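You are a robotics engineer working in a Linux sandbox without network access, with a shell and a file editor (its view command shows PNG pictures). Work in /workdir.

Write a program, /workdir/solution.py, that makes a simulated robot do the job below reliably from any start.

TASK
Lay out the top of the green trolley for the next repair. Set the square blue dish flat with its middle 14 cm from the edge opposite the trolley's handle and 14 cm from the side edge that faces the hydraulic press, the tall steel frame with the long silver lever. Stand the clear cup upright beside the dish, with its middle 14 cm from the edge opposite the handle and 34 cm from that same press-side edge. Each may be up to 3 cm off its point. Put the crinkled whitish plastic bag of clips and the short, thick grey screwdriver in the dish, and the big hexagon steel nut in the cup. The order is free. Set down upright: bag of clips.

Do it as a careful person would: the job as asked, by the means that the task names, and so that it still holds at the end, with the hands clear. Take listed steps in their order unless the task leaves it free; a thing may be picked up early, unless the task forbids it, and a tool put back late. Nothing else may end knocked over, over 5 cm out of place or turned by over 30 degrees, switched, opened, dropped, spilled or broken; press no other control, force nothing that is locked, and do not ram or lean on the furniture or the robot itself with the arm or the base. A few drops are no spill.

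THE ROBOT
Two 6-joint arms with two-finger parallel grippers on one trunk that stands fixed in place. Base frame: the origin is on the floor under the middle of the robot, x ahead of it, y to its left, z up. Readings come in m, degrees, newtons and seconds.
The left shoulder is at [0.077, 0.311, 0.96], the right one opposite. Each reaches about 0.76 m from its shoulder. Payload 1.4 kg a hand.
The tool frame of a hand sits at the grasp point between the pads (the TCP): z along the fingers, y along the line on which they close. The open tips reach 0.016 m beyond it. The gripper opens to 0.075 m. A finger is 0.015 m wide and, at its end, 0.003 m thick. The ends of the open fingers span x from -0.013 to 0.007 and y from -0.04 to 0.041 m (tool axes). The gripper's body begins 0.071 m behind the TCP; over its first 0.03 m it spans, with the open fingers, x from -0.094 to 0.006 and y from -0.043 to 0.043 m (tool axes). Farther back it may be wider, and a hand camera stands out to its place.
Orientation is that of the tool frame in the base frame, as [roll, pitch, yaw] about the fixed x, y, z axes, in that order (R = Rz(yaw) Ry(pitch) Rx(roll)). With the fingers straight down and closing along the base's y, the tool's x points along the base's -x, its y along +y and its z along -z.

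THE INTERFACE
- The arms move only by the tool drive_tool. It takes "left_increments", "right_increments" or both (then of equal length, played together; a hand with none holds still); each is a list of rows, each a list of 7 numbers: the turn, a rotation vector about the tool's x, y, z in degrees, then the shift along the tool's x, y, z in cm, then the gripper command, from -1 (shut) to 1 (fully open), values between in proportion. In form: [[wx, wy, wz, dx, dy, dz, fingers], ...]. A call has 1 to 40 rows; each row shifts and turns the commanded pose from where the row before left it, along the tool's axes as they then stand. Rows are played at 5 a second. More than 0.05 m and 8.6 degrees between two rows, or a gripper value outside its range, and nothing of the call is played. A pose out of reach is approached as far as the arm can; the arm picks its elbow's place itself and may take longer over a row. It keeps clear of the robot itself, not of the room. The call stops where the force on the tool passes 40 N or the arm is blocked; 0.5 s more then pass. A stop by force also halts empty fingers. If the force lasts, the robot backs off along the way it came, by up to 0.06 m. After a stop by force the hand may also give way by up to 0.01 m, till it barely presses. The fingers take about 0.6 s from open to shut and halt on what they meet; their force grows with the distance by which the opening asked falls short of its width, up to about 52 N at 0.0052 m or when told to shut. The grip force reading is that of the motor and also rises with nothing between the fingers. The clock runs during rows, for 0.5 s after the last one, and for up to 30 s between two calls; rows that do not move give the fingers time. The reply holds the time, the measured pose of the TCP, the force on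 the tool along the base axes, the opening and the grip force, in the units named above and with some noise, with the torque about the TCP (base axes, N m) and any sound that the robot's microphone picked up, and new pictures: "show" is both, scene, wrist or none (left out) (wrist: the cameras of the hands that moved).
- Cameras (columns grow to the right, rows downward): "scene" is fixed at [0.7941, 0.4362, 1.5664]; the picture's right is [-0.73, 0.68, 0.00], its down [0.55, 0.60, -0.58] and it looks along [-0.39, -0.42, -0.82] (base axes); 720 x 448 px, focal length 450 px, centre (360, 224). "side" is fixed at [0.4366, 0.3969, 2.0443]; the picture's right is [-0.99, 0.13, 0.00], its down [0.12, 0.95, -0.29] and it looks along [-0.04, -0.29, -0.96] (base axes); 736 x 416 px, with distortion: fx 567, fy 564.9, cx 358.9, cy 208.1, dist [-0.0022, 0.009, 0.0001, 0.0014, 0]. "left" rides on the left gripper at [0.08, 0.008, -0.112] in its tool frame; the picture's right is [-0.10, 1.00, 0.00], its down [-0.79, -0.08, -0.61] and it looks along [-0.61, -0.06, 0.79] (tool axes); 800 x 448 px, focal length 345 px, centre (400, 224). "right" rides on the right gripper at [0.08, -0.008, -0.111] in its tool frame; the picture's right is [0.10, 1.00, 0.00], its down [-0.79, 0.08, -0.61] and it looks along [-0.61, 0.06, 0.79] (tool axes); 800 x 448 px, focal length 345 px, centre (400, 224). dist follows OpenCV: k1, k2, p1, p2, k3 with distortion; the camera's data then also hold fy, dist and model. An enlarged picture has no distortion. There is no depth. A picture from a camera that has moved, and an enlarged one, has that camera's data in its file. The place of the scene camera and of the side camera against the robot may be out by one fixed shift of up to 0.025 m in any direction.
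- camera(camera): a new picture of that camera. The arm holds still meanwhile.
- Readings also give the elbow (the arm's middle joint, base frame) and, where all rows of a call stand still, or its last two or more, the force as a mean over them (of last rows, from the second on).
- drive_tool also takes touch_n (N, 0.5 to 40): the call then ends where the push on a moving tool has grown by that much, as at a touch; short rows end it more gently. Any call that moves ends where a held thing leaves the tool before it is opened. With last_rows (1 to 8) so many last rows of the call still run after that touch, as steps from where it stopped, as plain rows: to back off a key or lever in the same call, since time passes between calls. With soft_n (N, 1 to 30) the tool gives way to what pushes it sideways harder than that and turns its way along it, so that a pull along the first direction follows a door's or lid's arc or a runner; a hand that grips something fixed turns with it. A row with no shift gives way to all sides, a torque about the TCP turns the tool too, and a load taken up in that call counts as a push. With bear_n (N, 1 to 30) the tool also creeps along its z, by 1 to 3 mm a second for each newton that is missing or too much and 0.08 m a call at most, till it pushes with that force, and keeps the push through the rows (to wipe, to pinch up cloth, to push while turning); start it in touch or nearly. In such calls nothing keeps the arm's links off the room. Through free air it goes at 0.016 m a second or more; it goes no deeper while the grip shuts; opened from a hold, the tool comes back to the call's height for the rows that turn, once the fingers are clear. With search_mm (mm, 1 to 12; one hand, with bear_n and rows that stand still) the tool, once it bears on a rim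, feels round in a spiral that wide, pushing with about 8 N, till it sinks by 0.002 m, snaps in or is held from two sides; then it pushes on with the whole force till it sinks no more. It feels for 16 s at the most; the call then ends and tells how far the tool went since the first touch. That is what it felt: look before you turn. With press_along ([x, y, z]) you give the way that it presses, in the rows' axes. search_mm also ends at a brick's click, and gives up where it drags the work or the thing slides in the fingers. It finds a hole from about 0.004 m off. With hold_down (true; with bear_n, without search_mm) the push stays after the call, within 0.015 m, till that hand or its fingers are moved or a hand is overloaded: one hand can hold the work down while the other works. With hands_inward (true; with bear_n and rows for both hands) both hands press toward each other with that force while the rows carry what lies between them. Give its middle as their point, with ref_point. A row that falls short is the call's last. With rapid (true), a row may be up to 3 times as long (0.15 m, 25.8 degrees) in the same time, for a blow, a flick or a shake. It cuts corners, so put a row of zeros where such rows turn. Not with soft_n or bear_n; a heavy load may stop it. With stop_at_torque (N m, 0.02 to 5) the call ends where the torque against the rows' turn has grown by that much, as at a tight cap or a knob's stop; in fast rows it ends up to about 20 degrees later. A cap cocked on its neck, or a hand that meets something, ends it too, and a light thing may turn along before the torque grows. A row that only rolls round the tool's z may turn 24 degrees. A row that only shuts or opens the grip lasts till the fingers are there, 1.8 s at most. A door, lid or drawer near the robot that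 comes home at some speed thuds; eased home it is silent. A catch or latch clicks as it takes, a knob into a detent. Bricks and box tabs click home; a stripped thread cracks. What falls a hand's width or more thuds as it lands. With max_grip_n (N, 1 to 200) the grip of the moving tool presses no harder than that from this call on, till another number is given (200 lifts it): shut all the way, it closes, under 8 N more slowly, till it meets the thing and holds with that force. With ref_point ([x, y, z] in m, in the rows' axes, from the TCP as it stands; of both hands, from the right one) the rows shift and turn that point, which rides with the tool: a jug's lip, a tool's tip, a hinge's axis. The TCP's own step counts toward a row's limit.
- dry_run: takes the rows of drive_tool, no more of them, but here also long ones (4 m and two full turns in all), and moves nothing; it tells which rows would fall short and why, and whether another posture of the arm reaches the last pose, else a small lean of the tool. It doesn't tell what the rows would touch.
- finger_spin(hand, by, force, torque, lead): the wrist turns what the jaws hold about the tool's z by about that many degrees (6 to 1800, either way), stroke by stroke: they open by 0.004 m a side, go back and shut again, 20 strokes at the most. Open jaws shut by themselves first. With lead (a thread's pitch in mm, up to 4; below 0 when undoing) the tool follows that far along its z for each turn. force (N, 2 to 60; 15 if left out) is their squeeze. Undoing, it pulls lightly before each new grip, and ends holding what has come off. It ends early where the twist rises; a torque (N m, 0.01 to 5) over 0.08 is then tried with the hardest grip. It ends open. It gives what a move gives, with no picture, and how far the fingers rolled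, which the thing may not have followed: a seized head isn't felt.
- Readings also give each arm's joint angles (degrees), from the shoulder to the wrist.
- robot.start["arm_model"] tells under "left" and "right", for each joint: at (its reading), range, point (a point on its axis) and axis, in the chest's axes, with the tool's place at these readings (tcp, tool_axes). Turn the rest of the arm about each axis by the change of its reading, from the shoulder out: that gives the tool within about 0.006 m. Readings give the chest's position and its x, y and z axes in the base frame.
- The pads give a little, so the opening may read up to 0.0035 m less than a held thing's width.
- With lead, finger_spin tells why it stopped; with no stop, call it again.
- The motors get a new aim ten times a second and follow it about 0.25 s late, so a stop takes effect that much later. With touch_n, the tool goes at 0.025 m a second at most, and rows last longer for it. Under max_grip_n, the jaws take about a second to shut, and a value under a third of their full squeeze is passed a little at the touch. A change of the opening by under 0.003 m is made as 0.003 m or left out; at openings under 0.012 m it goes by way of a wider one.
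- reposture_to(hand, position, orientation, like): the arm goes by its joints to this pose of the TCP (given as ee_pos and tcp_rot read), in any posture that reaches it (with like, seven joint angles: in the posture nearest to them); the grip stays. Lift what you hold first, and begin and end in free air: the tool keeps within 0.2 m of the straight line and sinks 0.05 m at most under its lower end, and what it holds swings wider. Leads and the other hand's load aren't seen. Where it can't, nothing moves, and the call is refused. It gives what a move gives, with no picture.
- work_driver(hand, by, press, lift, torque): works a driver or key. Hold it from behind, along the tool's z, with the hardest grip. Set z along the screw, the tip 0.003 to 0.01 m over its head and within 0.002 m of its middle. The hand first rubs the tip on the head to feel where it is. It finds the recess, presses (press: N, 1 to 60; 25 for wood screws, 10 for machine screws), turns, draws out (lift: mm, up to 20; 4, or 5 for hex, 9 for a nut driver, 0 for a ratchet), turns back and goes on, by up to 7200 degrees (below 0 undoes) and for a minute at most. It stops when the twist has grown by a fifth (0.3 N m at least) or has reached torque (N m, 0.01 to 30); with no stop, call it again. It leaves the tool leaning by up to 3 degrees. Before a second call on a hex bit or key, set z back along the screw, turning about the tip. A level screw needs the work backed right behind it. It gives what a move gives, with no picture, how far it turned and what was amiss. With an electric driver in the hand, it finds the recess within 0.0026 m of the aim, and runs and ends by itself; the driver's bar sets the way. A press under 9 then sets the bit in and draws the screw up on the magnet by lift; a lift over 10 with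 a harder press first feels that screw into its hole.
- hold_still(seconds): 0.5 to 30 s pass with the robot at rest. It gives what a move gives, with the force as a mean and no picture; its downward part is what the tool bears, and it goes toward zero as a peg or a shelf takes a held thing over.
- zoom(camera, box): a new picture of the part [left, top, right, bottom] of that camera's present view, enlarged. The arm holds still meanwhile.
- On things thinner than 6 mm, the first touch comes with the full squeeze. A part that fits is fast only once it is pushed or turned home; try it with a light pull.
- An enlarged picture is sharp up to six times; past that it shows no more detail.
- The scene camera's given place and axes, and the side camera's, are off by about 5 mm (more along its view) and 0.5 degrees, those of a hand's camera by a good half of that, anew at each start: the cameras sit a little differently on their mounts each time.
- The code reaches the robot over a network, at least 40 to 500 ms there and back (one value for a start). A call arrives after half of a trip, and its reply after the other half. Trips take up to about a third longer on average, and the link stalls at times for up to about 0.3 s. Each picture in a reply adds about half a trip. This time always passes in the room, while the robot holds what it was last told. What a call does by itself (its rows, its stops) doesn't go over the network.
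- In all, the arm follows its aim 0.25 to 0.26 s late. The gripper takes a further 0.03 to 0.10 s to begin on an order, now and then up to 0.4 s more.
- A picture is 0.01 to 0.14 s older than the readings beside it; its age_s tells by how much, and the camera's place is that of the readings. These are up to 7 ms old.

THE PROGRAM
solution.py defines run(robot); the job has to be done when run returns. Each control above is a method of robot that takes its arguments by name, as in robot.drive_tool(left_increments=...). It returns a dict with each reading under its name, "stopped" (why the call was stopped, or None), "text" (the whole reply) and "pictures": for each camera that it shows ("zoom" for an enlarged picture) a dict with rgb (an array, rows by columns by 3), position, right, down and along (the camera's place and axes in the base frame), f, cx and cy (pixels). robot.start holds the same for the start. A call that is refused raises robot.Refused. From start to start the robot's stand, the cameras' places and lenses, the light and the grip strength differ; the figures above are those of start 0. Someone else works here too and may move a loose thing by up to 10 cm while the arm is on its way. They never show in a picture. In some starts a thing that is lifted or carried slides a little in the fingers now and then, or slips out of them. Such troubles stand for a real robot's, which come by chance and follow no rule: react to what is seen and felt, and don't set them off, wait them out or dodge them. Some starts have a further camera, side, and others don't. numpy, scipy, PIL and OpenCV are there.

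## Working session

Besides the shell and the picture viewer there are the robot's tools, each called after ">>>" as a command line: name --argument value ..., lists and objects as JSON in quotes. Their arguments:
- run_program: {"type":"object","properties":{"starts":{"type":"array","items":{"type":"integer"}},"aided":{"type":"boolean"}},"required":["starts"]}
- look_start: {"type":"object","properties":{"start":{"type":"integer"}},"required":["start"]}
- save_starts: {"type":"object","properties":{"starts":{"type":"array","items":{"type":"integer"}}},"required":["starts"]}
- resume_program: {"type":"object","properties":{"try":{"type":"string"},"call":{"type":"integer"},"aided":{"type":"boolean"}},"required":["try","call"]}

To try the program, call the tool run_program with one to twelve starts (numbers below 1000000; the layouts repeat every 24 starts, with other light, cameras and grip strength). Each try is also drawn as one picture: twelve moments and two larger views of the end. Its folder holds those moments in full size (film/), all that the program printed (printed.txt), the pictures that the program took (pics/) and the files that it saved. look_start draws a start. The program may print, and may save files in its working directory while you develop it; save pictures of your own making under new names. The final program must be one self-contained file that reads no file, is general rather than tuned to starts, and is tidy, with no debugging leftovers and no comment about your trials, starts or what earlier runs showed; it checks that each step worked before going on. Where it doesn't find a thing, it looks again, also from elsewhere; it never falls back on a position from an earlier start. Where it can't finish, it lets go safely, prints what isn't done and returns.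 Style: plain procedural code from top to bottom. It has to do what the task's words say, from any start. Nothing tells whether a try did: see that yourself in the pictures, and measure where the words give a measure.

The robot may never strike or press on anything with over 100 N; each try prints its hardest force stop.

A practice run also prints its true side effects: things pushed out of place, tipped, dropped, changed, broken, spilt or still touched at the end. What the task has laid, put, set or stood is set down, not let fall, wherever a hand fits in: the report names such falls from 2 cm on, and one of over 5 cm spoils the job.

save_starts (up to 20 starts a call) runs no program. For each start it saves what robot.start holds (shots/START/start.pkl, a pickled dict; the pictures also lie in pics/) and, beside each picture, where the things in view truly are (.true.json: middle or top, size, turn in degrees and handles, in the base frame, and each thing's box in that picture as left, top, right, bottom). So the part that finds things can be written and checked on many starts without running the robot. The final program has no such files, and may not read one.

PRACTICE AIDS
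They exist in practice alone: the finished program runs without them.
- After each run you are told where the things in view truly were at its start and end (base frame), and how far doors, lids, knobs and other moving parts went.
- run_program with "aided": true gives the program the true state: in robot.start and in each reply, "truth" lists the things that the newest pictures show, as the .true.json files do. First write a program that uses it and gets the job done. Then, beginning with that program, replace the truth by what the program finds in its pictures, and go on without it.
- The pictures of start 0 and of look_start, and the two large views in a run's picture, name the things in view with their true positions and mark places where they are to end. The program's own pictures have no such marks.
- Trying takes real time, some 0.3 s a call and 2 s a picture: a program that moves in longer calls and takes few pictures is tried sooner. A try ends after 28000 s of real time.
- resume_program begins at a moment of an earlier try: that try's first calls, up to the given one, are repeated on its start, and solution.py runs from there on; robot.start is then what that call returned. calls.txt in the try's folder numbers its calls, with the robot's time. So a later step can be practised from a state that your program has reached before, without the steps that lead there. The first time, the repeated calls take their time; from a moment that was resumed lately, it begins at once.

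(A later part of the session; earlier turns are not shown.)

```bash
cd /workdir; sed -n 900,1415p solution.py
```

```text
    for camera, known in bench["fixed"].items() if fixed else ():
        view = seen_from(make_view(robot.zoom(camera=camera, box=known["box"])["pictures"]["zoom"]), known["pose"])
        extend_map(bench["floor"], view)
        views.append(add_colours(view, [part for arm in bench["arms"] for part in arm_parts(arm)] + bench["lever"]))
    return views


def locate(bench, views, names):
    """Brings the places of these things up to date; returns those that are no longer where they were."""
    things, moved = bench["things"], []
    for name in names if views else ():
        earlier = things.get(name)
        found = fit_thing(views, name, name if earlier is None else earlier["shape"], things)
        found["seen"] = found["marks"].max() >= LEAST_MARK[found["shape"]]
        if earlier is not None:
            earlier["seen"] = found["seen"]
            swing = wrapped(found["place"][3] - earlier["place"][3], SYMMETRY[found["shape"]])
            found["place"][3] = earlier["place"][3] + swing
            if found["seen"] and (np.linalg.norm(found["place"][:2] - earlier["place"][:2]) > 0.012 or abs(swing) > 12):
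                moved.append(name)
        if found["seen"]:
            things[name] = found
    return moved


def has_changed(bench, views, names):
    """Whether any of these things has moved; the same jump seen a second time is a trick of the view."""
    things, before, changed = bench["things"], dict(bench["things"]), False
    for name in locate(bench, views, names):
        jump = np.r_[before[name]["place"][:2], things[name]["place"][:2]]
        if any(np.abs(jump - known).max() < 0.01 for known in bench["jumps"]):
            things[name] = before[name]
        else:
            bench["jumps"].append(jump)
            changed = True
    return changed


def search(bench, views):
    """Looks for all that hasn't been seen; the nut may also lie on its side, or in the cup."""
    things = bench["things"]
    locate(bench, views, [name for name in NAMES if not is_seen(bench, name)])
    if views and not is_seen(bench, "nut"):
        lying = fit_thing(views, "nut", "lying nut", things)
        if lying["marks"].max() >= LEAST_MARK["lying nut"]:
            things["nut"] = {**lying, "seen": True}
        elif is_seen(bench, "cup") and cup_is_filled(views, things):
            things["nut"] = {**lying, "place": things["cup"]["place"].copy(), "seen": True}


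def is_seen(bench, name):
    return name in bench["things"] and bench["things"][name]["seen"]


# ---------------------------------------------------------------- planning

# The ways to grip each shape, the best first: where the fingers pinch it (in its own frame, closing along y) and
# at every how many degrees round it, how wide they open to take it and to let it go, the openings at which they
# hold it, and with what force. The further ways are for a thing that lies against a wall.
GRIPS = {
    "dish": [{"spots": [(x, 0.097, 0.0165) for x in (0, -0.03, 0.03)], "every": 90,
              "take": 0.03, "free": 0.02, "held": (0.001, 0.012), "force": 40}],
    "cup": [{"spots": [(0, 0.0405, 0.087)], "every": 15,
             "take": 0.026, "free": 0.024, "held": (0.001, 0.01), "force": 14}],
    "bag": [{"spots": [(x, 0, 0.058) for x in (0, -0.015, 0.015)], "every": 360,
             "take": FULL_GAP, "free": FULL_GAP, "held": (0.025, 0.062), "force": 14}],
    "screwdriver": [{"spots": [(x, 0, 0.015) for x in (-0.018, -0.03, -0.005)], "every": 360,
                     "take": 0.058, "free": 0.054, "held": (0.025, 0.047), "force": 25},
                    {"spots": [(0.047, 0, 0.017)], "every": 360,
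                     "take": 0.017, "free": 0.02, "held": (0.001, 0.009), "force": 45},
                    {"spots": [(x, 0, 0.021) for x in (-0.03, -0.055)], "every": 360,
                     "take": 0.047, "free": 0.05, "held": (0.025, 0.045), "force": 35}],
    "nut": [{"spots": [(0, 0, 0.025)], "every": 30,
             "take": 0.05, "free": 0.037, "held": (0.021, 0.035), "force": 30},
            {"spots": [(0, 0, 0.026)], "every": 10,
             "take": 0.04, "free": 0.037, "held": (0.021, 0.035), "force": 30}],
    "lying nut": [{"spots": [(0, 0, 0.014)], "every": 30,
                   "take": 0.054, "free": 0.046, "held": (0.021, 0.043), "force": 30},
                  {"spots": [(0, 0, 0.018)], "every": 10,
                   "take": 0.048, "free": 0.046, "held": (0.021, 0.043), "force": 30}],
}
PINCH = np.array([0, 0, 0.008])   # in the tool frame
ROOM_HALF, ROOM_CELL, ROOM_LEVEL = 0.4, 0.0025, 0.003
ENOUGH, AMPLE = 0.002, 0.02
LIFTS = (0.018, 0.045, 0.06, 0.12, 0.15)


def map_room(bench, left_out):
    """For each height, the level distance to the nearest obstacle that reaches up to it."""
    rim = np.array([box_ring(-x, x, -y, y, RIM_HEIGHT) for x, y in (TOP_HALF - 0.002, TOP_HALF + 0.002)])
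    posts = grid(*(np.r_[-half + np.arange(0, 0.022, 0.002), half - np.arange(0, 0.022, 0.002)] for half in TOP_HALF),
                 [RIM_HEIGHT])
    points = [skin(rim, 0.002), posts]
    for name, thing in bench["things"].items():
        if name not in left_out:
            with_flap = [1, 1, 1.5 if name == "carton" else 1]
            points.append(placed(SKINS[thing["shape"]] * with_flap, thing["place"]))
    points = np.vstack(points)
    places = np.arange(-ROOM_HALF, ROOM_HALF, ROOM_CELL) + ROOM_CELL / 2
    heights = np.zeros((len(places), len(places)))
    np.maximum.at(heights, tuple(((points[:, :2] + ROOM_HALF) / ROOM_CELL).astype(int).T), points[:, 2])
    heights[places > TOP_HALF[0] + 0.015] = 0.21
    heights[:, places * bench["press side"] > TOP_HALF[1] + 0.035] = 0.22
    levels = []
    for level in np.arange(0, 0.23, ROOM_LEVEL):
        free = np.uint8(heights < max(level - 0.002, 0.005))
        levels.append(cv2.distanceTransform(free, cv2.DIST_L2, 5) - cv2.distanceTransform(1 - free, cv2.DIST_L2, 5))
    return (np.minimum(levels, 200) - 0.5) * ROOM_CELL


def clearance(room, points, poses):
    """The least level distance between these points and any obstacle, at each of a stack of poses."""
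    least = []
    for chunk in np.array_split(poses, 1 + len(poses) // 200):
        cells = (posed(points, chunk) + [ROOM_HALF, ROOM_HALF, 0]) / [ROOM_CELL, ROOM_CELL, ROOM_LEVEL]
        i, j, k = np.moveaxis(np.clip(cells.astype(int), 0, np.roll(room.shape, -1) - 1), -1, 0)
        least.append(room[k, i, j].min(-1))
    return np.concatenate(least)


def hand_points(gap):
    """Points on the hand, and on the way of its fingertips as they shut."""
    swept = grid([-0.007, 0.007], np.arange(-gap / 2, gap / 2, 0.002), [0.016])
    return np.vstack([skin(part, 0.005 if k < 2 else 0.012) for k, part in enumerate(hand_parts(gap))] + [swept])


def thing_points(shape):
    """Points on a thing's sides and sole."""
    parts = SHAPES[shape]
    soles = [skin(np.array([part[0], part[0] * 0 + part[0].mean(0)]), 0.012) for part in parts]
    return np.vstack([skin(part, 0.007) for part in parts] + soles)


def holds_on(shape, grip):
    """Poses of the hand against a thing in which it can hold it, and how much each is disliked."""
    holds, dislikes = [], []
    headings = (0,) if "nut" in shape else (0, 180)
    for (k, spot), around, heading, lean in itertools.product(
            enumerate(grip["spots"]), range(0, 360, grip["every"]), headings, (10, 20, 30, 40)):
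        axes = yawed(heading) @ turn([0, -lean, 0]) @ FINGERS_DOWN
        holds.append(frame_at([0, 0, 0, around]) @ frame(spot - axes @ PINCH, axes))
        askew = shape == "lying nut" and around % 90 > 0
        dislikes.append(0.003 * (k > 0) + 0.01 * askew + (0.001 if "nut" in shape else 0.00008) * abs(lean - 18))
    return np.array(holds), np.array(dislikes) + 0.06 * GRIPS[shape].index(grip)


def plan_carry(room, arm, shape, grip, hold, start, goal):
    """The lowest roomy way for the hand that takes a thing from above one place to above another.

    Returns its worth and its poses, or None."""
    back = np.linalg.inv(hold)
    points = np.vstack([hand_points(grip["held"][1]), posed(thing_points(shape), back)])
    aside = np.cross(UP, goal[:3] - start[:3])
    aside /= np.linalg.norm(aside) + 1e-9
    ways = []
    for lift in LIFTS:
        first, last = (raised(frame_at(place), max(0, lift - place[2])) @ hold for place in (start, goal))
        middle = ((first + last) @ back)[:3, 3] / 2
        for offset, turned in itertools.product((0, -0.02, 0.02, -0.045, 0.045, -0.08, 0.08), (0.5, 0, 1)):
            halfway = between(arm, first, last, [turned])[0] @ back
            via = frame(middle + offset * aside, halfway[:3, :3]) @ hold
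            poses = np.vstack([between(arm, a, b, np.linspace(0, 1, 8)) for a, b in ((first, via), (via, last))])
            room_left = clearance(room, points, raised(poses, -0.01))
            if room_left[1:].min() > min(ENOUGH, max(room_left[0], -ENOUGH)):
                worth = (np.minimum(room_left, AMPLE).mean() + min(room_left.min(), AMPLE)
                         - 0.15 * lift - 0.02 * abs(offset) - 0.001 * (turned != 0.5))
                ways.append((worth, [first, via, last], poses))
    for worth, way, poses in sorted(ways, key=lambda way: -way[0])[:4]:
        if reach_margin(arm, poses).min() >= 0:
            return worth, way
    return None


def plan_move(bench, name, goals, dislikes, least=ENOUGH, in_hand=None):
    """The best arm, grip, hold, goal and way to bring a thing to one of the goals, or None.

    least is the room that the hand needs where it takes the thing; in_hand is the arm, the grip and the hold
    where the thing has already been taken up."""
    shape, place = bench["things"][name]["shape"], bench["things"][name]["place"]
    thing = frame_at(place)
    pick_map, room = map_room(bench, [name]), map_room(bench, [name] + contents(bench, name))
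    goal_room = clearance(room, thing_points(shape), frame_at(goals))
    goals, dislikes, goal_room = (each[goal_room > ENOUGH] for each in (goals, dislikes, goal_room))
    options = []
    for arm, grip in itertools.product(bench["arms"], GRIPS[shape]) if in_hand is None else [in_hand[:2]]:
        if in_hand is None:
            holds, hold_dislikes = holds_on(shape, grip)
            pick_room = clearance(pick_map, hand_points(grip["take"]), thing @ holds)
            pick_reach = np.minimum(reach_margin(arm, thing @ holds), reach_margin(arm, raised(thing @ holds, 0.045)))
            for missed in bench["misses"]:
                if missed["grip"] is grip and missed["arm"] is arm:
                    hold_dislikes += 0.015 * (np.linalg.norm(pose_gap(holds, missed["hold"])[:, 3:], axis=1) < 12)
        else:
            holds, hold_dislikes, pick_room, pick_reach = in_hand[2][None], np.zeros(1), np.ones(1), np.full(1, 10)
        h, g = np.nonzero(((pick_room > least) & (pick_reach >= 0))[:, None] & np.ones(len(goals), bool))
        if len(h) == 0:
            continue
        puts = frame_at(goals[g]) @ holds[h]
        rooms = np.minimum([pick_room[h], clearance(room, hand_points(grip["free"]), puts), goal_room[g]], AMPLE)
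        reach = np.minimum(pick_reach[h], reach_margin(arm, raised(puts, 0.02)))
        worth = (rooms.min(0) + 0.5 * rooms.sum(0) + 0.0009 * np.minimum(reach, 10) - hold_dislikes[h] - dislikes[g]
                 - (0.0003 if name == "dish" else 0.00003) * np.abs(wrapped(goals[g, 3] - place[3])))
        options += [(worth[k], arm, grip, holds[h[k]], goals[g[k]])
                    for k in np.flatnonzero((rooms[1] > ENOUGH) & (reach >= 0))]
    plans = []
    for worth, arm, grip, hold, goal in sorted(options, key=lambda option: -option[0])[:30]:
        carry = plan_carry(room, arm, shape, grip, hold, place, goal)
        if carry is not None:
            plans.append({"worth": worth + carry[0], "name": name, "arm": arm, "grip": grip, "hold": hold,
                          "goal": goal, "way": carry[1], "home": home_spot(bench, name)})
        if len(plans) == 4:
            break
    return max(plans, key=lambda plan: plan["worth"], default=None)


# ---------------------------------------------------------------- the job

ORDER = ("dish", "bag", "screwdriver", "cup", "nut")
HOMES = {"bag": "dish", "screwdriver": "dish", "nut": "cup"}
FROM_PRESS_SIDE = {"dish": 0.14, "cup": 0.34}
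FROM_FAR_EDGE = 0.14
NEAR_ENOUGH = 0.014


def asked_spot(bench, name):
    edge = TOP_HALF + RIM_HALF_WIDTH
    return np.array([FROM_FAR_EDGE - edge[0], bench["press side"] * (edge[1] - FROM_PRESS_SIDE[name])])


def home_spot(bench, name):
    """Where the thing that is to hold this one stands, as a shift of a place."""
    return bench["things"][HOMES[name]]["place"] * [1, 1, 0, 0] if name in HOMES else np.zeros(4)


def is_in(bench, name, home):
    things = bench["things"]
    if name not in things or home not in things:
        return False
    inverse_home = np.linalg.inv(frame_at(things[home]["place"]))
    if home == "cup":
        return np.linalg.norm(posed(things[name]["place"][None, :3], inverse_home)[0, :2]) < CUP_FOOT
    points = posed(placed(SKINS[things[name]["shape"]], things[name]["place"]), inverse_home)
    return np.abs(points[:, :2]).max() < DISH_HALF + 0.003


def contents(bench, home):
    return [name for name in HOMES if home in FROM_PRESS_SIDE and is_in(bench, name, home)]


def is_done(bench, name):
    if not is_seen(bench, name):
        return False
    if name in HOMES:
        return is_in(bench, name, HOMES[name])
    return np.linalg.norm(bench["things"][name]["place"][:2] - asked_spot(bench, name)) < NEAR_ENOUGH


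def goals_of(bench, name):
    """The places at which a thing may end, and how much each is disliked."""
    things = bench["things"]
    if name not in HOMES:
        headings = np.arange(0, 360, 90 if name == "dish" else 15)
        return grid(*asked_spot(bench, name)[:, None], [0], headings), np.zeros(len(headings))
    home = things[HOMES[name]]["place"]
    if name == "nut":
        return grid(*home[:2, None], [CUP_HEIGHT + 0.02], np.arange(0, 360, 30)), np.zeros(12)
    waiting = [other for other in ("bag", "screwdriver")
               if other != name and other in things and not is_in(bench, other, "dish")]
    goals = np.array([[*placed(np.array([[0, side * y, DISH_FLOOR]]), home + [0, 0, 0, heading])[0], home[3] + heading]
                      for heading in range(0, 360, 90) for side in (-1, 1)
                      for y in ((0.05,) if waiting else (0.056, 0.05, 0.044, 0.038, 0.025, 0))])
    dislikes = np.zeros(len(goals))
    for other in waiting:
        dislikes -= 0.25 * np.linalg.norm(goals[:, :2] - things[other]["place"][:2], axis=1)
    return goals, dislikes


def deep_in_cup(above, hold, gap):
    """The lowest place for the nut, from one above the cup's middle, at which the opened fingers clear the wall."""
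    points = posed(hand_points(gap), frame_at(above * [0, 0, 0, 1]) @ hold)
    shifts = grid(*[np.arange(-0.012, 0.013, 0.002)] * 2)
    outside = np.linalg.norm(points[:, :2] + shifts[:, None], axis=-1) > CUP_MOUTH - 0.005
    heights = CUP_HEIGHT + 0.003 - np.where(outside, points[:, 2], 1).min(1)
    best = np.argmin(heights + 0.2 * np.linalg.norm(shifts, axis=1))
    return np.r_[above[:2] + shifts[best], heights[best], above[3]]


def spare_places(bench, name, keep_from=None):
    """Free places on the top's floor near a thing, farther than it is from a spot, and how much each is disliked."""
    things = bench["things"]
    place = things[name]["place"]
    goals = place * [1, 1, 0, 1] + grid(*[np.arange(-0.15, 0.16, 0.03)] * 2, [0], [0])
    good = (np.abs(goals[:, :2]) < TOP_HALF).all(1)
    good &= rest_height(goals, {key: things[key] for key in things if key != name}) == 0
    if keep_from is not None:
        good &= np.linalg.norm(goals[:, :2] - keep_from[:2], axis=1) > np.linalg.norm((place - keep_from)[:2]) + 0.05
    return goals[good], 0.15 * np.linalg.norm(goals[good, :2] - place[:2], axis=1)


def plan_clearing(bench, name):
    """A plan that sets another thing aside so that this one can be brought home, or None."""
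    things = bench["things"]
    for spot in (things[name]["place"], goals_of(bench, name)[0].mean(0)):
        others = [other for other in ORDER if other != name and is_seen(bench, other)]
        for other in sorted(others, key=lambda other: np.linalg.norm((things[other]["place"] - spot)[:2]))[:2]:
            plan = plan_move(bench, other, *spare_places(bench, other, spot))
            if plan is not None:
                after = {**bench, "things": {**things, other: {**things[other], "place": plan["goal"]}}}
                if plan_move(after, name, *goals_of(after, name), least=-ENOUGH) is not None:
                    return plan
    return None


def plan_next(bench):
    """The plan for the first waiting thing that can be brought home, else for one that is in its way; or None."""
    waiting = [name for name in ORDER if not is_done(bench, name)
               and is_seen(bench, name) and is_seen(bench, HOMES.get(name, name))]
    waiting.sort(key=lambda name: name != bench["cleared for"])
    for name in waiting:
        plan = plan_move(bench, name, *goals_of(bench, name), -ENOUGH if name == bench["cleared for"] else ENOUGH)
        if plan is not None:
            return plan
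    for name in waiting:
        plan = plan_move(bench, name, *goals_of(bench, name), least=-ENOUGH) or plan_clearing(bench, name)
        if plan is not None:
            bench["cleared for"] = name
            return plan
    return None


# ---------------------------------------------------------------- handling

TRAVEL_HEIGHT = 0.19
MOST_MOVES = 24


def at_height(pose, height):
    return raised(pose, max(0, height - pose[2, 3]))


def park(robot, arm):
    """Takes the empty hand straight up and back to its place beside the work."""
    pose = hand_pose(arm)
    if np.linalg.norm(pose_gap(pose, arm["rest"])[:3]) < 0.04:
        return
    if pose[2, 3] < TRAVEL_HEIGHT:
        drive(robot, arm, [raised(pose, 0.035)], 0.008)
        drive(robot, arm, [at_height(pose, TRAVEL_HEIGHT + 0.01)], 0.02)
    arm["fingers"] = 1.0
    drive(robot, arm, [arm["rest"]])


def second_sight(robot):
    """The start's readings and pictures taken anew, with both arms swung aside and their cameras looking ahead."""
    for side, inward in (("left", -20), ("right", 20)):
        arm = make_arm(robot.start, side, np.eye(4))
        axes = yawed(inward) @ turn([0, -30, 0]) @ FINGERS_DOWN
        drive(robot, arm, [frame(arm["rest"][:3, 3] + [0.04, 0, 0.06], axes)])
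    readings = robot.hold_still(seconds=0.5)
    pictures = {camera: robot.camera(camera=camera)["pictures"][camera] for camera in robot.start["pictures"]}
    return {**robot.start, **readings, "pictures": pictures}


def vantage(bench, spot):
    """An arm and a pose of its hand from which its camera looks down on a spot."""
    options = []
    for arm, short in itertools.product(bench["arms"], np.arange(0.05, 0.4, 0.05)):
        way = spot - arm["true"]["point"][0, :2]
        axes = yawed(np.degrees(np.arctan2(way[1], way[0]))) @ turn([0, -30, 0]) @ FINGERS_DOWN
        pose = frame([*(spot - short * way / np.linalg.norm(way)), TRAVEL_HEIGHT + 0.03], axes)
        options.append((min(reach_margin(arm, pose), 4) - 10 * short - np.linalg.norm(way), arm, pose))
    return max(options, key=lambda option: option[0])[1:]


def survey(bench):
    """Finds everything afresh with both hands out of the way, and looks from above for what is missing."""
    robot, things = bench["robot"], bench["things"]
    for arm in bench["arms"]:
        park(robot, arm)
    for name, thing in things.items():
        thing.update(shape=name, seen=False)
    search(bench, look(bench, bench["arms"]))
    spots = [things[name]["place"][:2] for name in ORDER if name in things and not is_seen(bench, name)]
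    for spot in spots + list(grid([-0.11, 0.11], [-0.12, 0.12])):
        if all(is_seen(bench, name) for name in ORDER):
            break
        arm, pose = vantage(bench, spot)
        drive(robot, arm, [pose])
        search(bench, look(bench, [arm]))
        park(robot, arm)


def take(bench, plan):
    """Comes down on a thing, looking again on the way, and shuts the fingers; returns the hold, or None."""
    robot, things, name, arm, grip = bench["robot"], bench["things"], plan["name"], plan["arm"], plan["grip"]

    def grasp():
        return frame_at(things[name]["place"]) @ plan["hold"]

    def missed():
        bench["misses"].append(plan)

    above = SKINS[things[name]["shape"]][:, 2].max() + things[name]["place"][2] + 0.035
    sighted, seen = False, any(miss["name"] == name for miss in bench["misses"])
    for height, stride in ((TRAVEL_HEIGHT, 0.026), (above, 0.015)):
        if not drive(robot, arm, [at_height(grasp(), height)], stride):
            return missed()
        if has_changed(bench, look(bench, [arm]), NAMES):
            return None
        sighted, seen = sighted or arm["sighted"], seen or is_seen(bench, name)
        arm["fingers"] = 2 * grip["take"] / FULL_GAP - 1
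    if not (sighted and seen and settle(robot, arm, at_height(grasp(), above - 0.008))
            and drive(robot, arm, [raised(grasp(), 0.004)], 0.006, touch_n=16)):
        return missed()
    look(bench, [arm], fixed=False)
    if not settle(robot, arm, grasp()):
        return missed()
    set_fingers(robot, arm, 0, max_grip_n=grip["force"])
    if not is_held(arm, grip):
        set_fingers(robot, arm, grip["take"])
        return missed()
    return np.linalg.inv(frame_at(things[name]["place"])) @ hand_pose(arm)


def is_held(arm, grip):
    least, most = grip["held"]
    return least <= arm["gap"] <= most


def is_lost(arm):
    return arm["slipped"] or arm["gap"] < 0.001


def ride_along(bench, name, arm, hold):
    """Tells a held thing and its contents at the places to which the hand has brought them."""
    things, pose = bench["things"], hand_pose(arm) @ np.linalg.inv(hold)
    old = things[name]["place"]
    swing = wrapped(heading_of(pose) - old[3])
    change = frame_at([*pose[:3, 3], old[3] + swing]) @ np.linalg.inv(frame_at(old))
    for each in [name] + contents(bench, name):
        place = things[each]["place"]
        things[each]["place"] = np.r_[posed(place[None, :3], change)[0], place[3] + swing]


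def carry(bench, plan, hold):
    """Carries the held thing to above its goal, planning anew where the room has changed.

    Returns the place at which to set it down, or None where it has slipped out."""
    robot, things, name, arm, grip = bench["robot"], bench["things"], plan["name"], plan["arm"], plan["grip"]
    others = [each for each in NAMES if each not in [name] + contents(bench, name)]
    for _ in range(4):
        first, *rest = (pose @ np.linalg.inv(plan["hold"]) @ hold for pose in plan["way"])
        arrived = (drive(robot, arm, [first], 0.008) and is_held(arm, grip)
                   and settle(robot, arm, first, 0.006) and drive(robot, arm, rest, 0.018))
        ride_along(bench, name, arm, hold)
        if is_lost(arm):
            return None
        if not is_held(arm, grip):
            break
        changed = has_changed(bench, look(bench, [arm]), others)
        ride_along(bench, name, arm, hold)
        if arrived and not changed:
            return plan["goal"] + home_spot(bench, name) - plan["home"]
        plan = (plan_move(bench, name, *goals_of(bench, name), in_hand=(arm, grip, hold))
                or plan_move(bench, name, *spare_places(bench, name), in_hand=(arm, grip, hold)))
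        if plan is None:
            break
    return things[name]["place"] * [1, 1, 0, 1]


def set_down(robot, arm, pose):
    """Lowers the hand to a pose, at the end in short steps till what it holds is borne, and stops pressing."""
    height = hand_pose(arm)[2, 3] - pose[2, 3]
    settle(robot, arm, raised(pose, height), 0.004)
    if height > 0.025 and not is_lost(arm) and drive(robot, arm, [raised(pose, 0.019)], 0.008, touch_n=16):
        settle(robot, arm, raised(pose, 0.016), 0.003)
    for height in (0.007, 0.001, -0.003):
        if is_lost(arm) or not drive(robot, arm, [raised(pose, height)], 0.004):
            break
        held_up = hand_pose(arm)[2, 3] - pose[2, 3] - height
        if arm["push"] + 1000 * held_up > 10:
            break
    play(robot, arm, arm["angles"][None])
    arm["lead"] = np.zeros(6)


def move(bench, plan):
    """Takes a thing up, carries it, sets it down and lets go."""
    robot, name, arm = bench["robot"], plan["name"], plan["arm"]
    hold = take(bench, plan)
    if hold is None:
        return
    goal = carry(bench, plan, hold)
    if goal is not None:
        if goal[2] > CUP_HEIGHT:
            goal = deep_in_cup(goal, hold, plan["grip"]["free"])
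        set_down(robot, arm, frame_at(goal) @ hold)
        ride_along(bench, name, arm, hold)
    set_fingers(robot, arm, plan["grip"]["free"])


def run(robot):
    bench = set_up(robot, robot.start) or set_up(robot, second_sight(robot))
    if bench is None:
        print("Nothing is done: the trolley or the press beside it wasn't found.")
        return
    survey(bench)
    for _ in range(MOST_MOVES):
        plan = plan_next(bench)
        if plan is None:
            break
        move(bench, plan)
        survey(bench)
    for name in ORDER:
        if not is_done(bench, name):
            print(f"Not done: the {name}", "isn't in its place." if is_seen(bench, name) else "wasn't found.")
```

View /workdir/runs/031_start406/film.png

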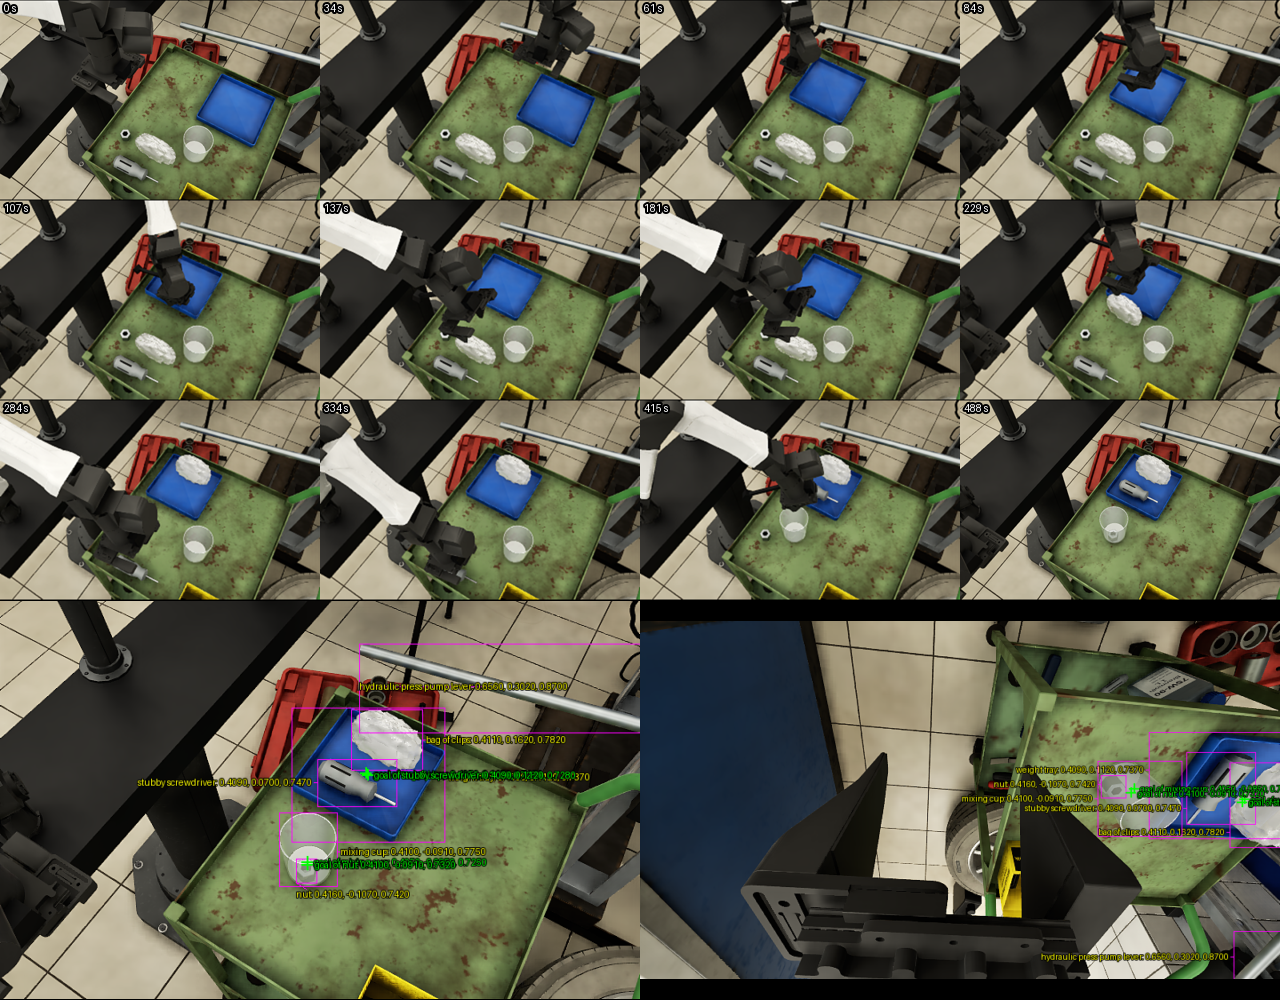

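```bash
cd /workdir; cat runs/031_start406/calls.txt | cut -c1-140 | awk '{printf "%s | ", $0; if (NR%4==0) print ""}' | head -80; ls runs/031_start406/pics | grep png | tr '\n' ' '
```

```text
1 13.4 s zoom | 2 14.4 s zoom | 3 18.5 s drive_tool | 4 21.4 s drive_tool | 
5 22.4 s drive_tool | 6 23.9 s drive_tool | 7 24.5 s zoom | 8 25.0 s zoom | 
9 34.3 s drive_tool | 10 35.3 s drive_tool | 11 36.0 s zoom | 12 36.4 s zoom | 
13 40.0 s drive_tool | 14 41.0 s drive_tool | 15 41.6 s zoom | 16 42.1 s zoom | 
17 44.4 s drive_tool | 18 46.4 s drive_tool | 19 47.3 s drive_tool | 20 48.9 s drive_tool | 
21 51.9 s drive_tool | 22 53.5 s drive_tool | 23 55.0 s drive_tool | 24 56.6 s drive_tool | 
25 60.6 s drive_tool | 26 62.6 s drive_tool | 27 64.6 s drive_tool | 28 66.8 s drive_tool | 
29 72.6 s drive_tool | 30 73.6 s drive_tool | 31 74.8 s drive_tool | 32 75.5 s zoom | 
33 75.9 s zoom | 34 84.0 s drive_tool | 35 85.0 s drive_tool | 36 85.7 s zoom | 
37 86.1 s zoom | 38 89.8 s drive_tool | 39 90.8 s drive_tool | 40 91.4 s zoom | 
41 91.9 s zoom | 42 94.1 s drive_tool | 43 96.2 s drive_tool | 44 97.2 s drive_tool | 
45 98.7 s drive_tool | 46 101.4 s drive_tool | 47 103.0 s drive_tool | 48 104.4 s drive_tool | 
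49 106.0 s drive_tool | 50 107.0 s drive_tool | 51 107.5 s zoom | 52 108.0 s zoom | 
53 110.6 s drive_tool | 54 112.2 s drive_tool | 55 113.8 s drive_tool | 56 114.8 s drive_tool | 
57 116.4 s drive_tool | 58 118.4 s drive_tool | 59 121.1 s drive_tool | 60 125.3 s drive_tool | 
61 126.3 s drive_tool | 62 127.5 s drive_tool | 63 128.2 s zoom | 64 128.7 s zoom | 
65 137.4 s drive_tool | 66 138.4 s drive_tool | 67 139.0 s zoom | 68 139.4 s zoom | 
69 142.2 s drive_tool | 70 143.2 s drive_tool | 71 143.8 s zoom | 72 144.2 s zoom | 
73 146.6 s drive_tool | 74 150.3 s drive_tool | 75 151.3 s drive_tool | 76 152.8 s drive_tool | 
77 156.1 s drive_tool | 78 159.8 s drive_tool | 79 161.6 s drive_tool | 80 163.5 s drive_tool | 
81 165.1 s drive_tool | 82 168.8 s drive_tool | 83 169.8 s drive_tool | 84 171.0 s drive_tool | 
85 171.7 s zoom | 86 172.1 s zoom | 87 180.8 s drive_tool | 88 181.8 s drive_tool | 
89 182.4 s zoom | 90 182.9 s zoom | 91 185.6 s drive_tool | 92 186.6 s drive_tool | 
93 187.2 s zoom | 94 187.7 s zoom | 95 189.8 s drive_tool | 96 193.6 s drive_tool | 
97 194.6 s drive_tool | 98 196.1 s drive_tool | 99 199.4 s drive_tool | 100 201.6 s drive_tool | 
101 205.4 s drive_tool | 102 208.2 s drive_tool | 103 210.2 s drive_tool | 104 211.7 s drive_tool | 
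105 216.0 s drive_tool | 106 217.1 s drive_tool | 107 218.3 s drive_tool | 108 218.9 s zoom | 
109 219.3 s zoom | 110 228.4 s drive_tool | 111 229.3 s drive_tool | 112 229.9 s zoom | 
113 230.4 s zoom | 114 233.2 s drive_tool | 115 234.2 s drive_tool | 116 234.8 s zoom | 
117 235.2 s zoom | 118 237.8 s drive_tool | 119 241.4 s drive_tool | 120 242.4 s drive_tool | 
121 243.9 s drive_tool | 122 247.1 s drive_tool | 123 249.3 s drive_tool | 124 252.9 s drive_tool | 
125 253.9 s drive_tool | 126 254.4 s zoom | 127 254.9 s zoom | 128 258.0 s drive_tool | 
129 259.6 s drive_tool | 130 261.2 s drive_tool | 131 262.3 s drive_tool | 132 263.3 s drive_tool | 
133 264.9 s drive_tool | 134 267.1 s drive_tool | 135 269.1 s drive_tool | 136 272.3 s drive_tool | 
137 273.3 s drive_tool | 138 274.6 s drive_tool | 139 275.3 s zoom | 140 275.7 s zoom | 
141 283.6 s drive_tool | 142 284.6 s drive_tool | 143 285.2 s zoom | 144 285.7 s zoom | 
145 289.2 s drive_tool | 146 290.2 s drive_tool | 147 290.8 s zoom | 148 291.3 s zoom | 
149 293.5 s drive_tool | 150 294.8 s drive_tool | 151 297.5 s drive_tool | 152 298.5 s drive_tool | 
153 300.1 s drive_tool | 154 302.3 s drive_tool | 155 304.7 s drive_tool | 156 306.3 s drive_tool | 
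157 308.2 s drive_tool | 158 310.4 s drive_tool | 159 313.4 s drive_tool | 160 314.4 s drive_tool | 
161 315.8 s drive_tool | 162 316.4 s zoom | 163 316.8 s zoom | 164 324.5 s drive_tool | 
165 325.4 s drive_tool | 166 326.1 s zoom | 167 326.5 s zoom | 168 330.1 s drive_tool | 
169 331.1 s drive_tool | 170 331.8 s zoom | 171 332.2 s zoom | 172 334.5 s drive_tool | 
173 337.1 s drive_tool | 174 338.1 s drive_tool | 175 339.6 s drive_tool | 176 342.0 s drive_tool | 
177 344.2 s drive_tool | 178 349.1 s drive_tool | 179 350.0 s drive_tool | 180 350.6 s zoom | 
181 351.1 s zoom | 182 353.7 s drive_tool | 183 354.9 s drive_tool | 184 356.5 s drive_tool | 
185 358.1 s drive_tool | 186 359.3 s drive_tool | 187 360.4 s drive_tool | 188 361.9 s drive_tool | 
189 363.9 s drive_tool | 190 366.3 s drive_tool | 191 371.2 s drive_tool | 192 372.1 s drive_tool | 
193 373.5 s drive_tool | 194 374.1 s zoom | 195 374.5 s zoom | 196 383.9 s drive_tool | 
197 384.9 s drive_tool | 198 385.6 s zoom | 199 386.0 s zoom | 200 388.9 s drive_tool | 
201 389.9 s drive_tool | 202 390.5 s zoom | 203 390.9 s zoom | 204 393.1 s drive_tool | 
205 394.4 s drive_tool | 206 395.6 s drive_tool | 207 398.0 s drive_tool | 208 398.9 s drive_tool | 
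209 400.4 s drive_tool | 210 403.2 s drive_tool | 211 404.8 s drive_tool | 212 407.6 s drive_tool | 
213 408.6 s drive_tool | 214 409.3 s zoom | 215 409.8 s zoom | 216 412.4 s drive_tool | 
217 413.8 s drive_tool | 218 415.2 s drive_tool | 219 416.2 s drive_tool | 220 417.8 s drive_tool | 
221 419.8 s drive_tool | 222 421.6 s drive_tool | 223 425.6 s drive_tool | 224 426.6 s drive_tool | 
225 427.9 s drive_tool | 226 428.5 s zoom | 227 429.0 s zoom | 228 437.2 s drive_tool | 
229 438.2 s drive_tool | 230 438.8 s zoom | 231 439.3 s zoom | 232 443.1 s drive_tool | 
233 444.1 s drive_tool | 234 444.8 s zoom | 235 445.4 s zoom | 236 447.7 s drive_tool | 
237 449.4 s drive_tool | 238 450.4 s drive_tool | 239 451.9 s drive_tool | 240 454.3 s drive_tool | 
241 458.5 s drive_tool | 242 460.9 s drive_tool | 243 461.9 s drive_tool | 244 462.4 s zoom | 
245 462.9 s zoom | 246 465.2 s drive_tool | 247 468.2 s drive_tool | 248 469.4 s drive_tool | 
249 471.0 s drive_tool | 250 472.4 s drive_tool | 251 473.6 s drive_tool | 252 474.7 s drive_tool | 
253 476.1 s drive_tool | 254 478.2 s drive_tool | 255 480.2 s drive_tool | 256 484.0 s drive_tool | 
257 485.0 s drive_tool | 258 486.3 s drive_tool | 259 486.9 s zoom | 260 487.3 s zoom | 
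000_left.png 000_right.png 000_scene.png 000_side.png 001_zoom.png 003_zoom.png 007_left.png 008_right.png 010_zoom.png 011_zoom.png 014_left.png 015_zoom.png 016_zoom.png 019_left.png 020_zoom.png 021_zoom.png 025_left.png 040_left.png 041_right.png 042_zoom.png 043_zoom.png 046_left.png 047_zoom.png 048_zoom.png 051_left.png 052_zoom.png 053_zoom.png 057_left.png 064_left.png 066_zoom.png 067_zoom.png 078_left.png 079_right.png 081_zoom.png 082_zoom.png 085_right.png 086_zoom.png 087_zoom.png 089_right.png 090_zoom.png 091_zoom.png 095_right.png 105_left.png 106_right.png 107_zoom.png 108_zoom.png 111_right.png 112_zoom.png 113_zoom.png 115_right.png 116_zoom.png 117_zoom.png 121_right.png 131_left.png 133_right.png 134_zoom.png 135_zoom.png 137_left.png 139_zoom.png 140_zoom.png 142_left.png 143_zoom.png 144_zoom.png 148_left.png 153_left.png 154_zoom.png 156_zoom.png 167_left.png 168_right.png 169_zoom.png 170_zoom.png 173_right.png 174_zoom.png 175_zoom.png 177_right.png 178_zoom.png 179_zoom.png 183_right.png 192_left.png 193_right.png 194_zoom.png 196_zoom.png 198_right.png 199_zoom.png 200_zoom.png 202_right.png 203_zoom.png 204_zoom.png 208_right.png 213_right.png 214_zoom.png 215_zoom.png 227_left.png 228_right.png 230_zoom.png 231_zoom.png 233_right.png 234_zoom.png 235_zoom.png 237_right.png 238_zoom.png 239_zoom.png 245_right.png 250_right.png 251_zoom.png 252_zoom.png 262_left.png 263_right.png 264_zoom.png 265_zoom.png 268_right.png 269_zoom.png 270_zoom.png 272_right.png 273_zoom.png 274_zoom.png 277_right.png 283_right.png 284_zoom.png 285_zoom.png 297_left.png 298_right.png 300_zoom.png 301_zoom.png 
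```

View /workdir/runs/031_start401/film.png

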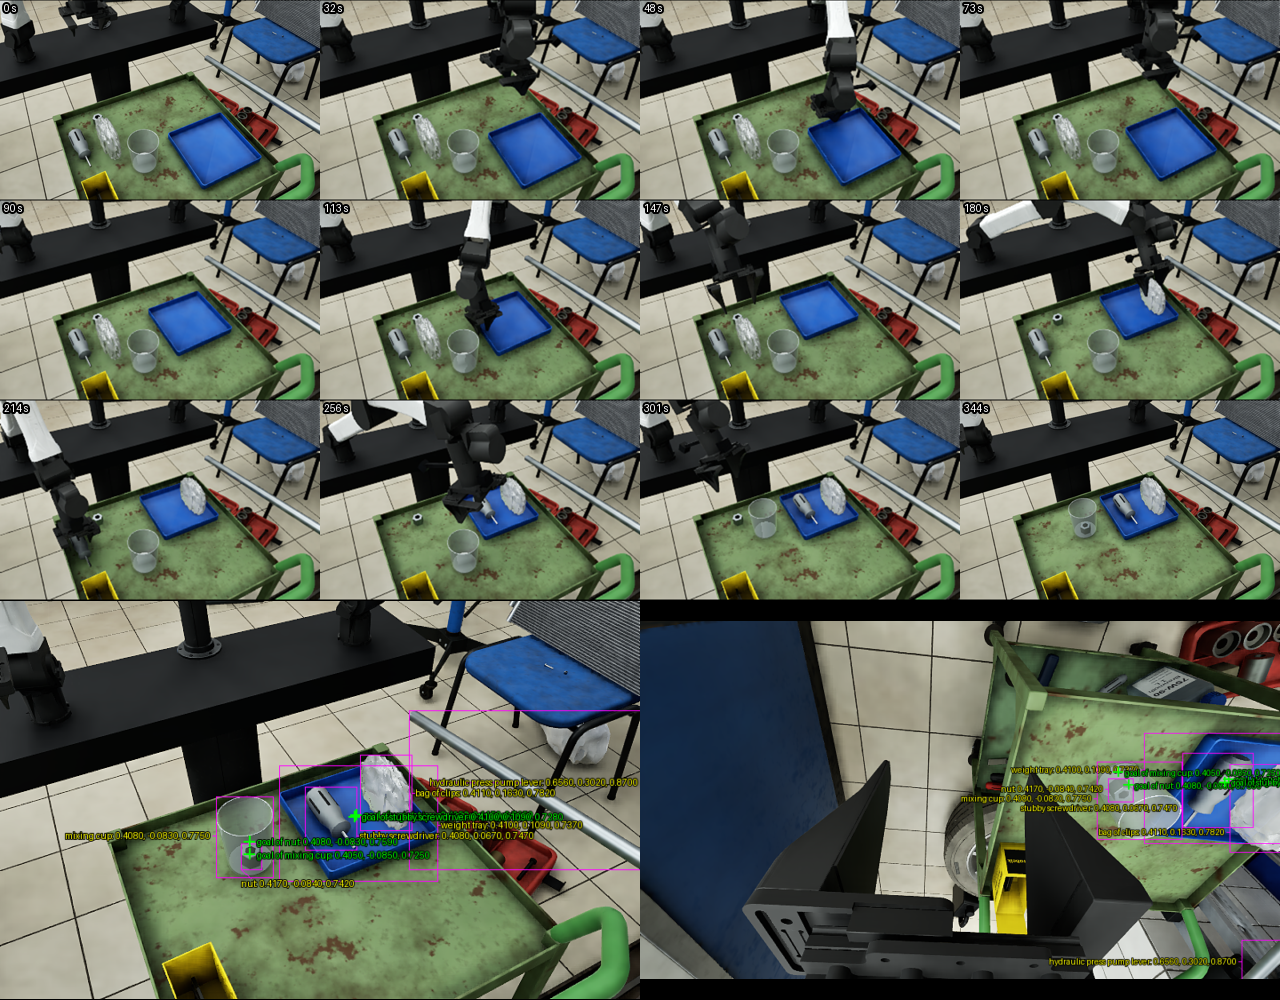

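View /workdir/runs/031_start409/film.png

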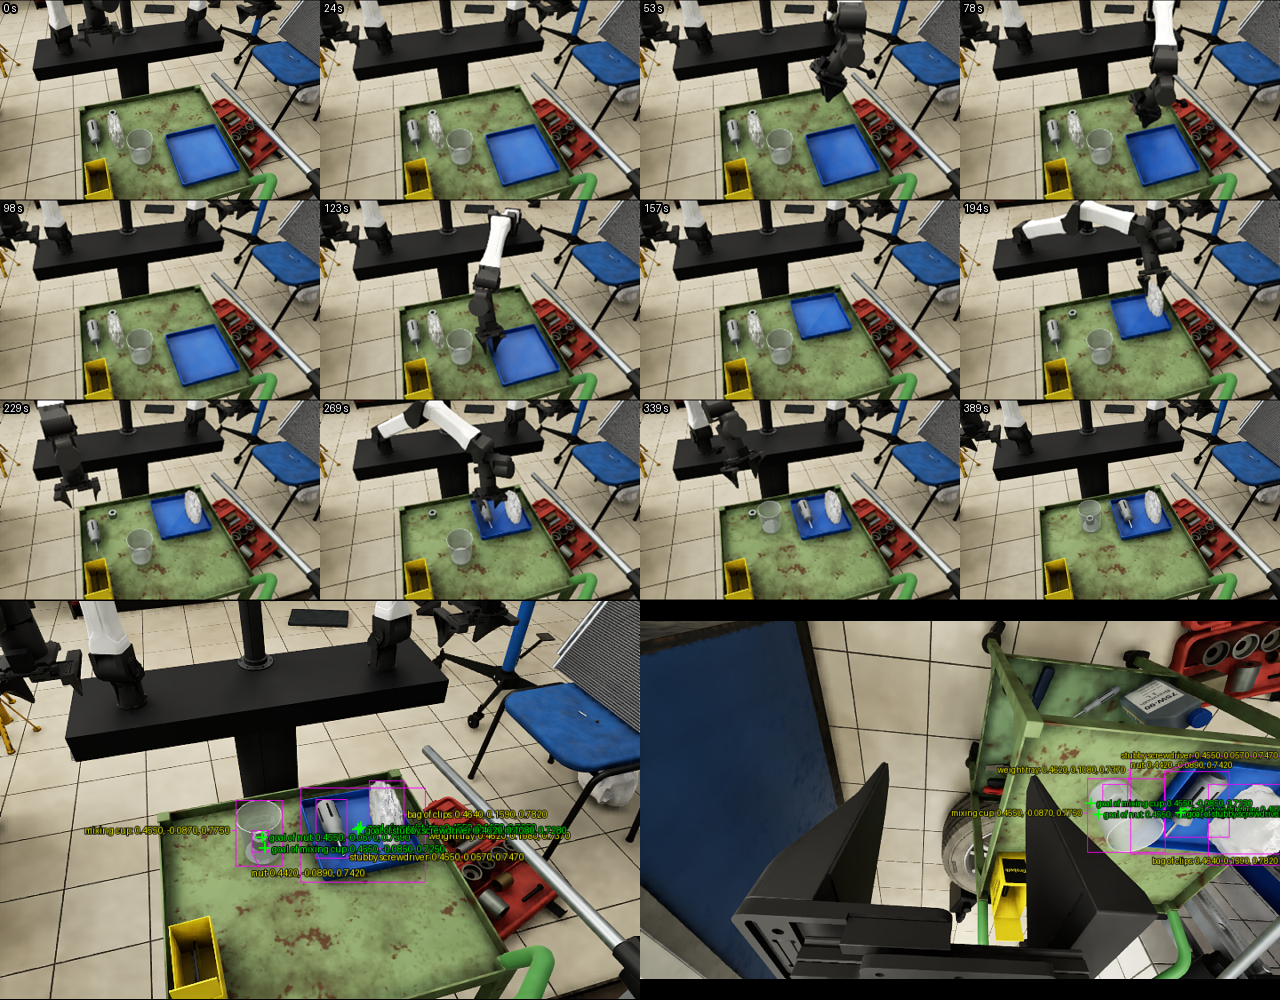

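```bash
cd /workdir; cat > dev/moves.py <<'EOF'
import sys,os,re,glob
for d in sorted(glob.glob('runs/031_start*')):
    pics=sorted(f[:-4] for f in os.listdir(d+'/pics') if f.endswith('.png') and not f.startswith('000'))
    toks=[(int(p.split('_')[0]),p.split('_')[1][0]) for p in pics]
    # split into surveys (l r z..) and the looks between
    out=[];i=0;cur=[]
    while i<len(toks):
        if toks[i][1]=='l' and i+2<len(toks) and toks[i+1][1]=='r' and toks[i+2][1]=='z' and toks[i+1][0]-toks[i][0]<=2:
            out.append((cur,toks[i][0],toks[i+2][0]));cur=[];i+=2
        elif toks[i][1]!='z':
            cur.append(f"{toks[i][0]}{toks[i][1]}"+('z' if i+1<len(toks) and toks[i+1][1]=='z' else ''));i+=1
        else: i+=1
    print(d,len(out)-1,'moves')
    for cur,s,z in out[1:]:
        if len(cur)!=4: print('    broken off:',cur,'survey at',s,'zoom',z)
EOF
python dev/moves.py
```

```text
runs/031_start400 6 moves
    broken off: ['13lz', '18lz'] survey at 26 zoom 28
runs/031_start401 7 moves
    broken off: ['13lz', '17lz', '23l'] survey at 37 zoom 39
    broken off: ['43lz', '47lz'] survey at 56 zoom 58
runs/031_start402 5 moves
runs/031_start403 5 moves
runs/031_start404 5 moves
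runs/031_start405 5 moves
runs/031_start406 9 moves
    broken off: ['14lz', '19lz', '25l'] survey at 40 zoom 42
    broken off: ['85rz', '89rz', '95r'] survey at 105 zoom 107
    broken off: ['111rz', '115rz', '121r'] survey at 131 zoom 134
    broken off: ['173rz', '177rz', '183r'] survey at 192 zoom 194
runs/031_start407 6 moves
    broken off: ['162rz', '167rz', '172r'] survey at 181 zoom 183
runs/031_start408 6 moves
    broken off: ['14lz', '19lz'] survey at 27 zoom 29
runs/031_start409 7 moves
    broken off: ['14lz', '19lz'] survey at 32 zoom 34
    broken off: ['38lz', '43lz'] survey at 55 zoom 57
runs/031_start410 5 moves
runs/031_start411 5 moves
```

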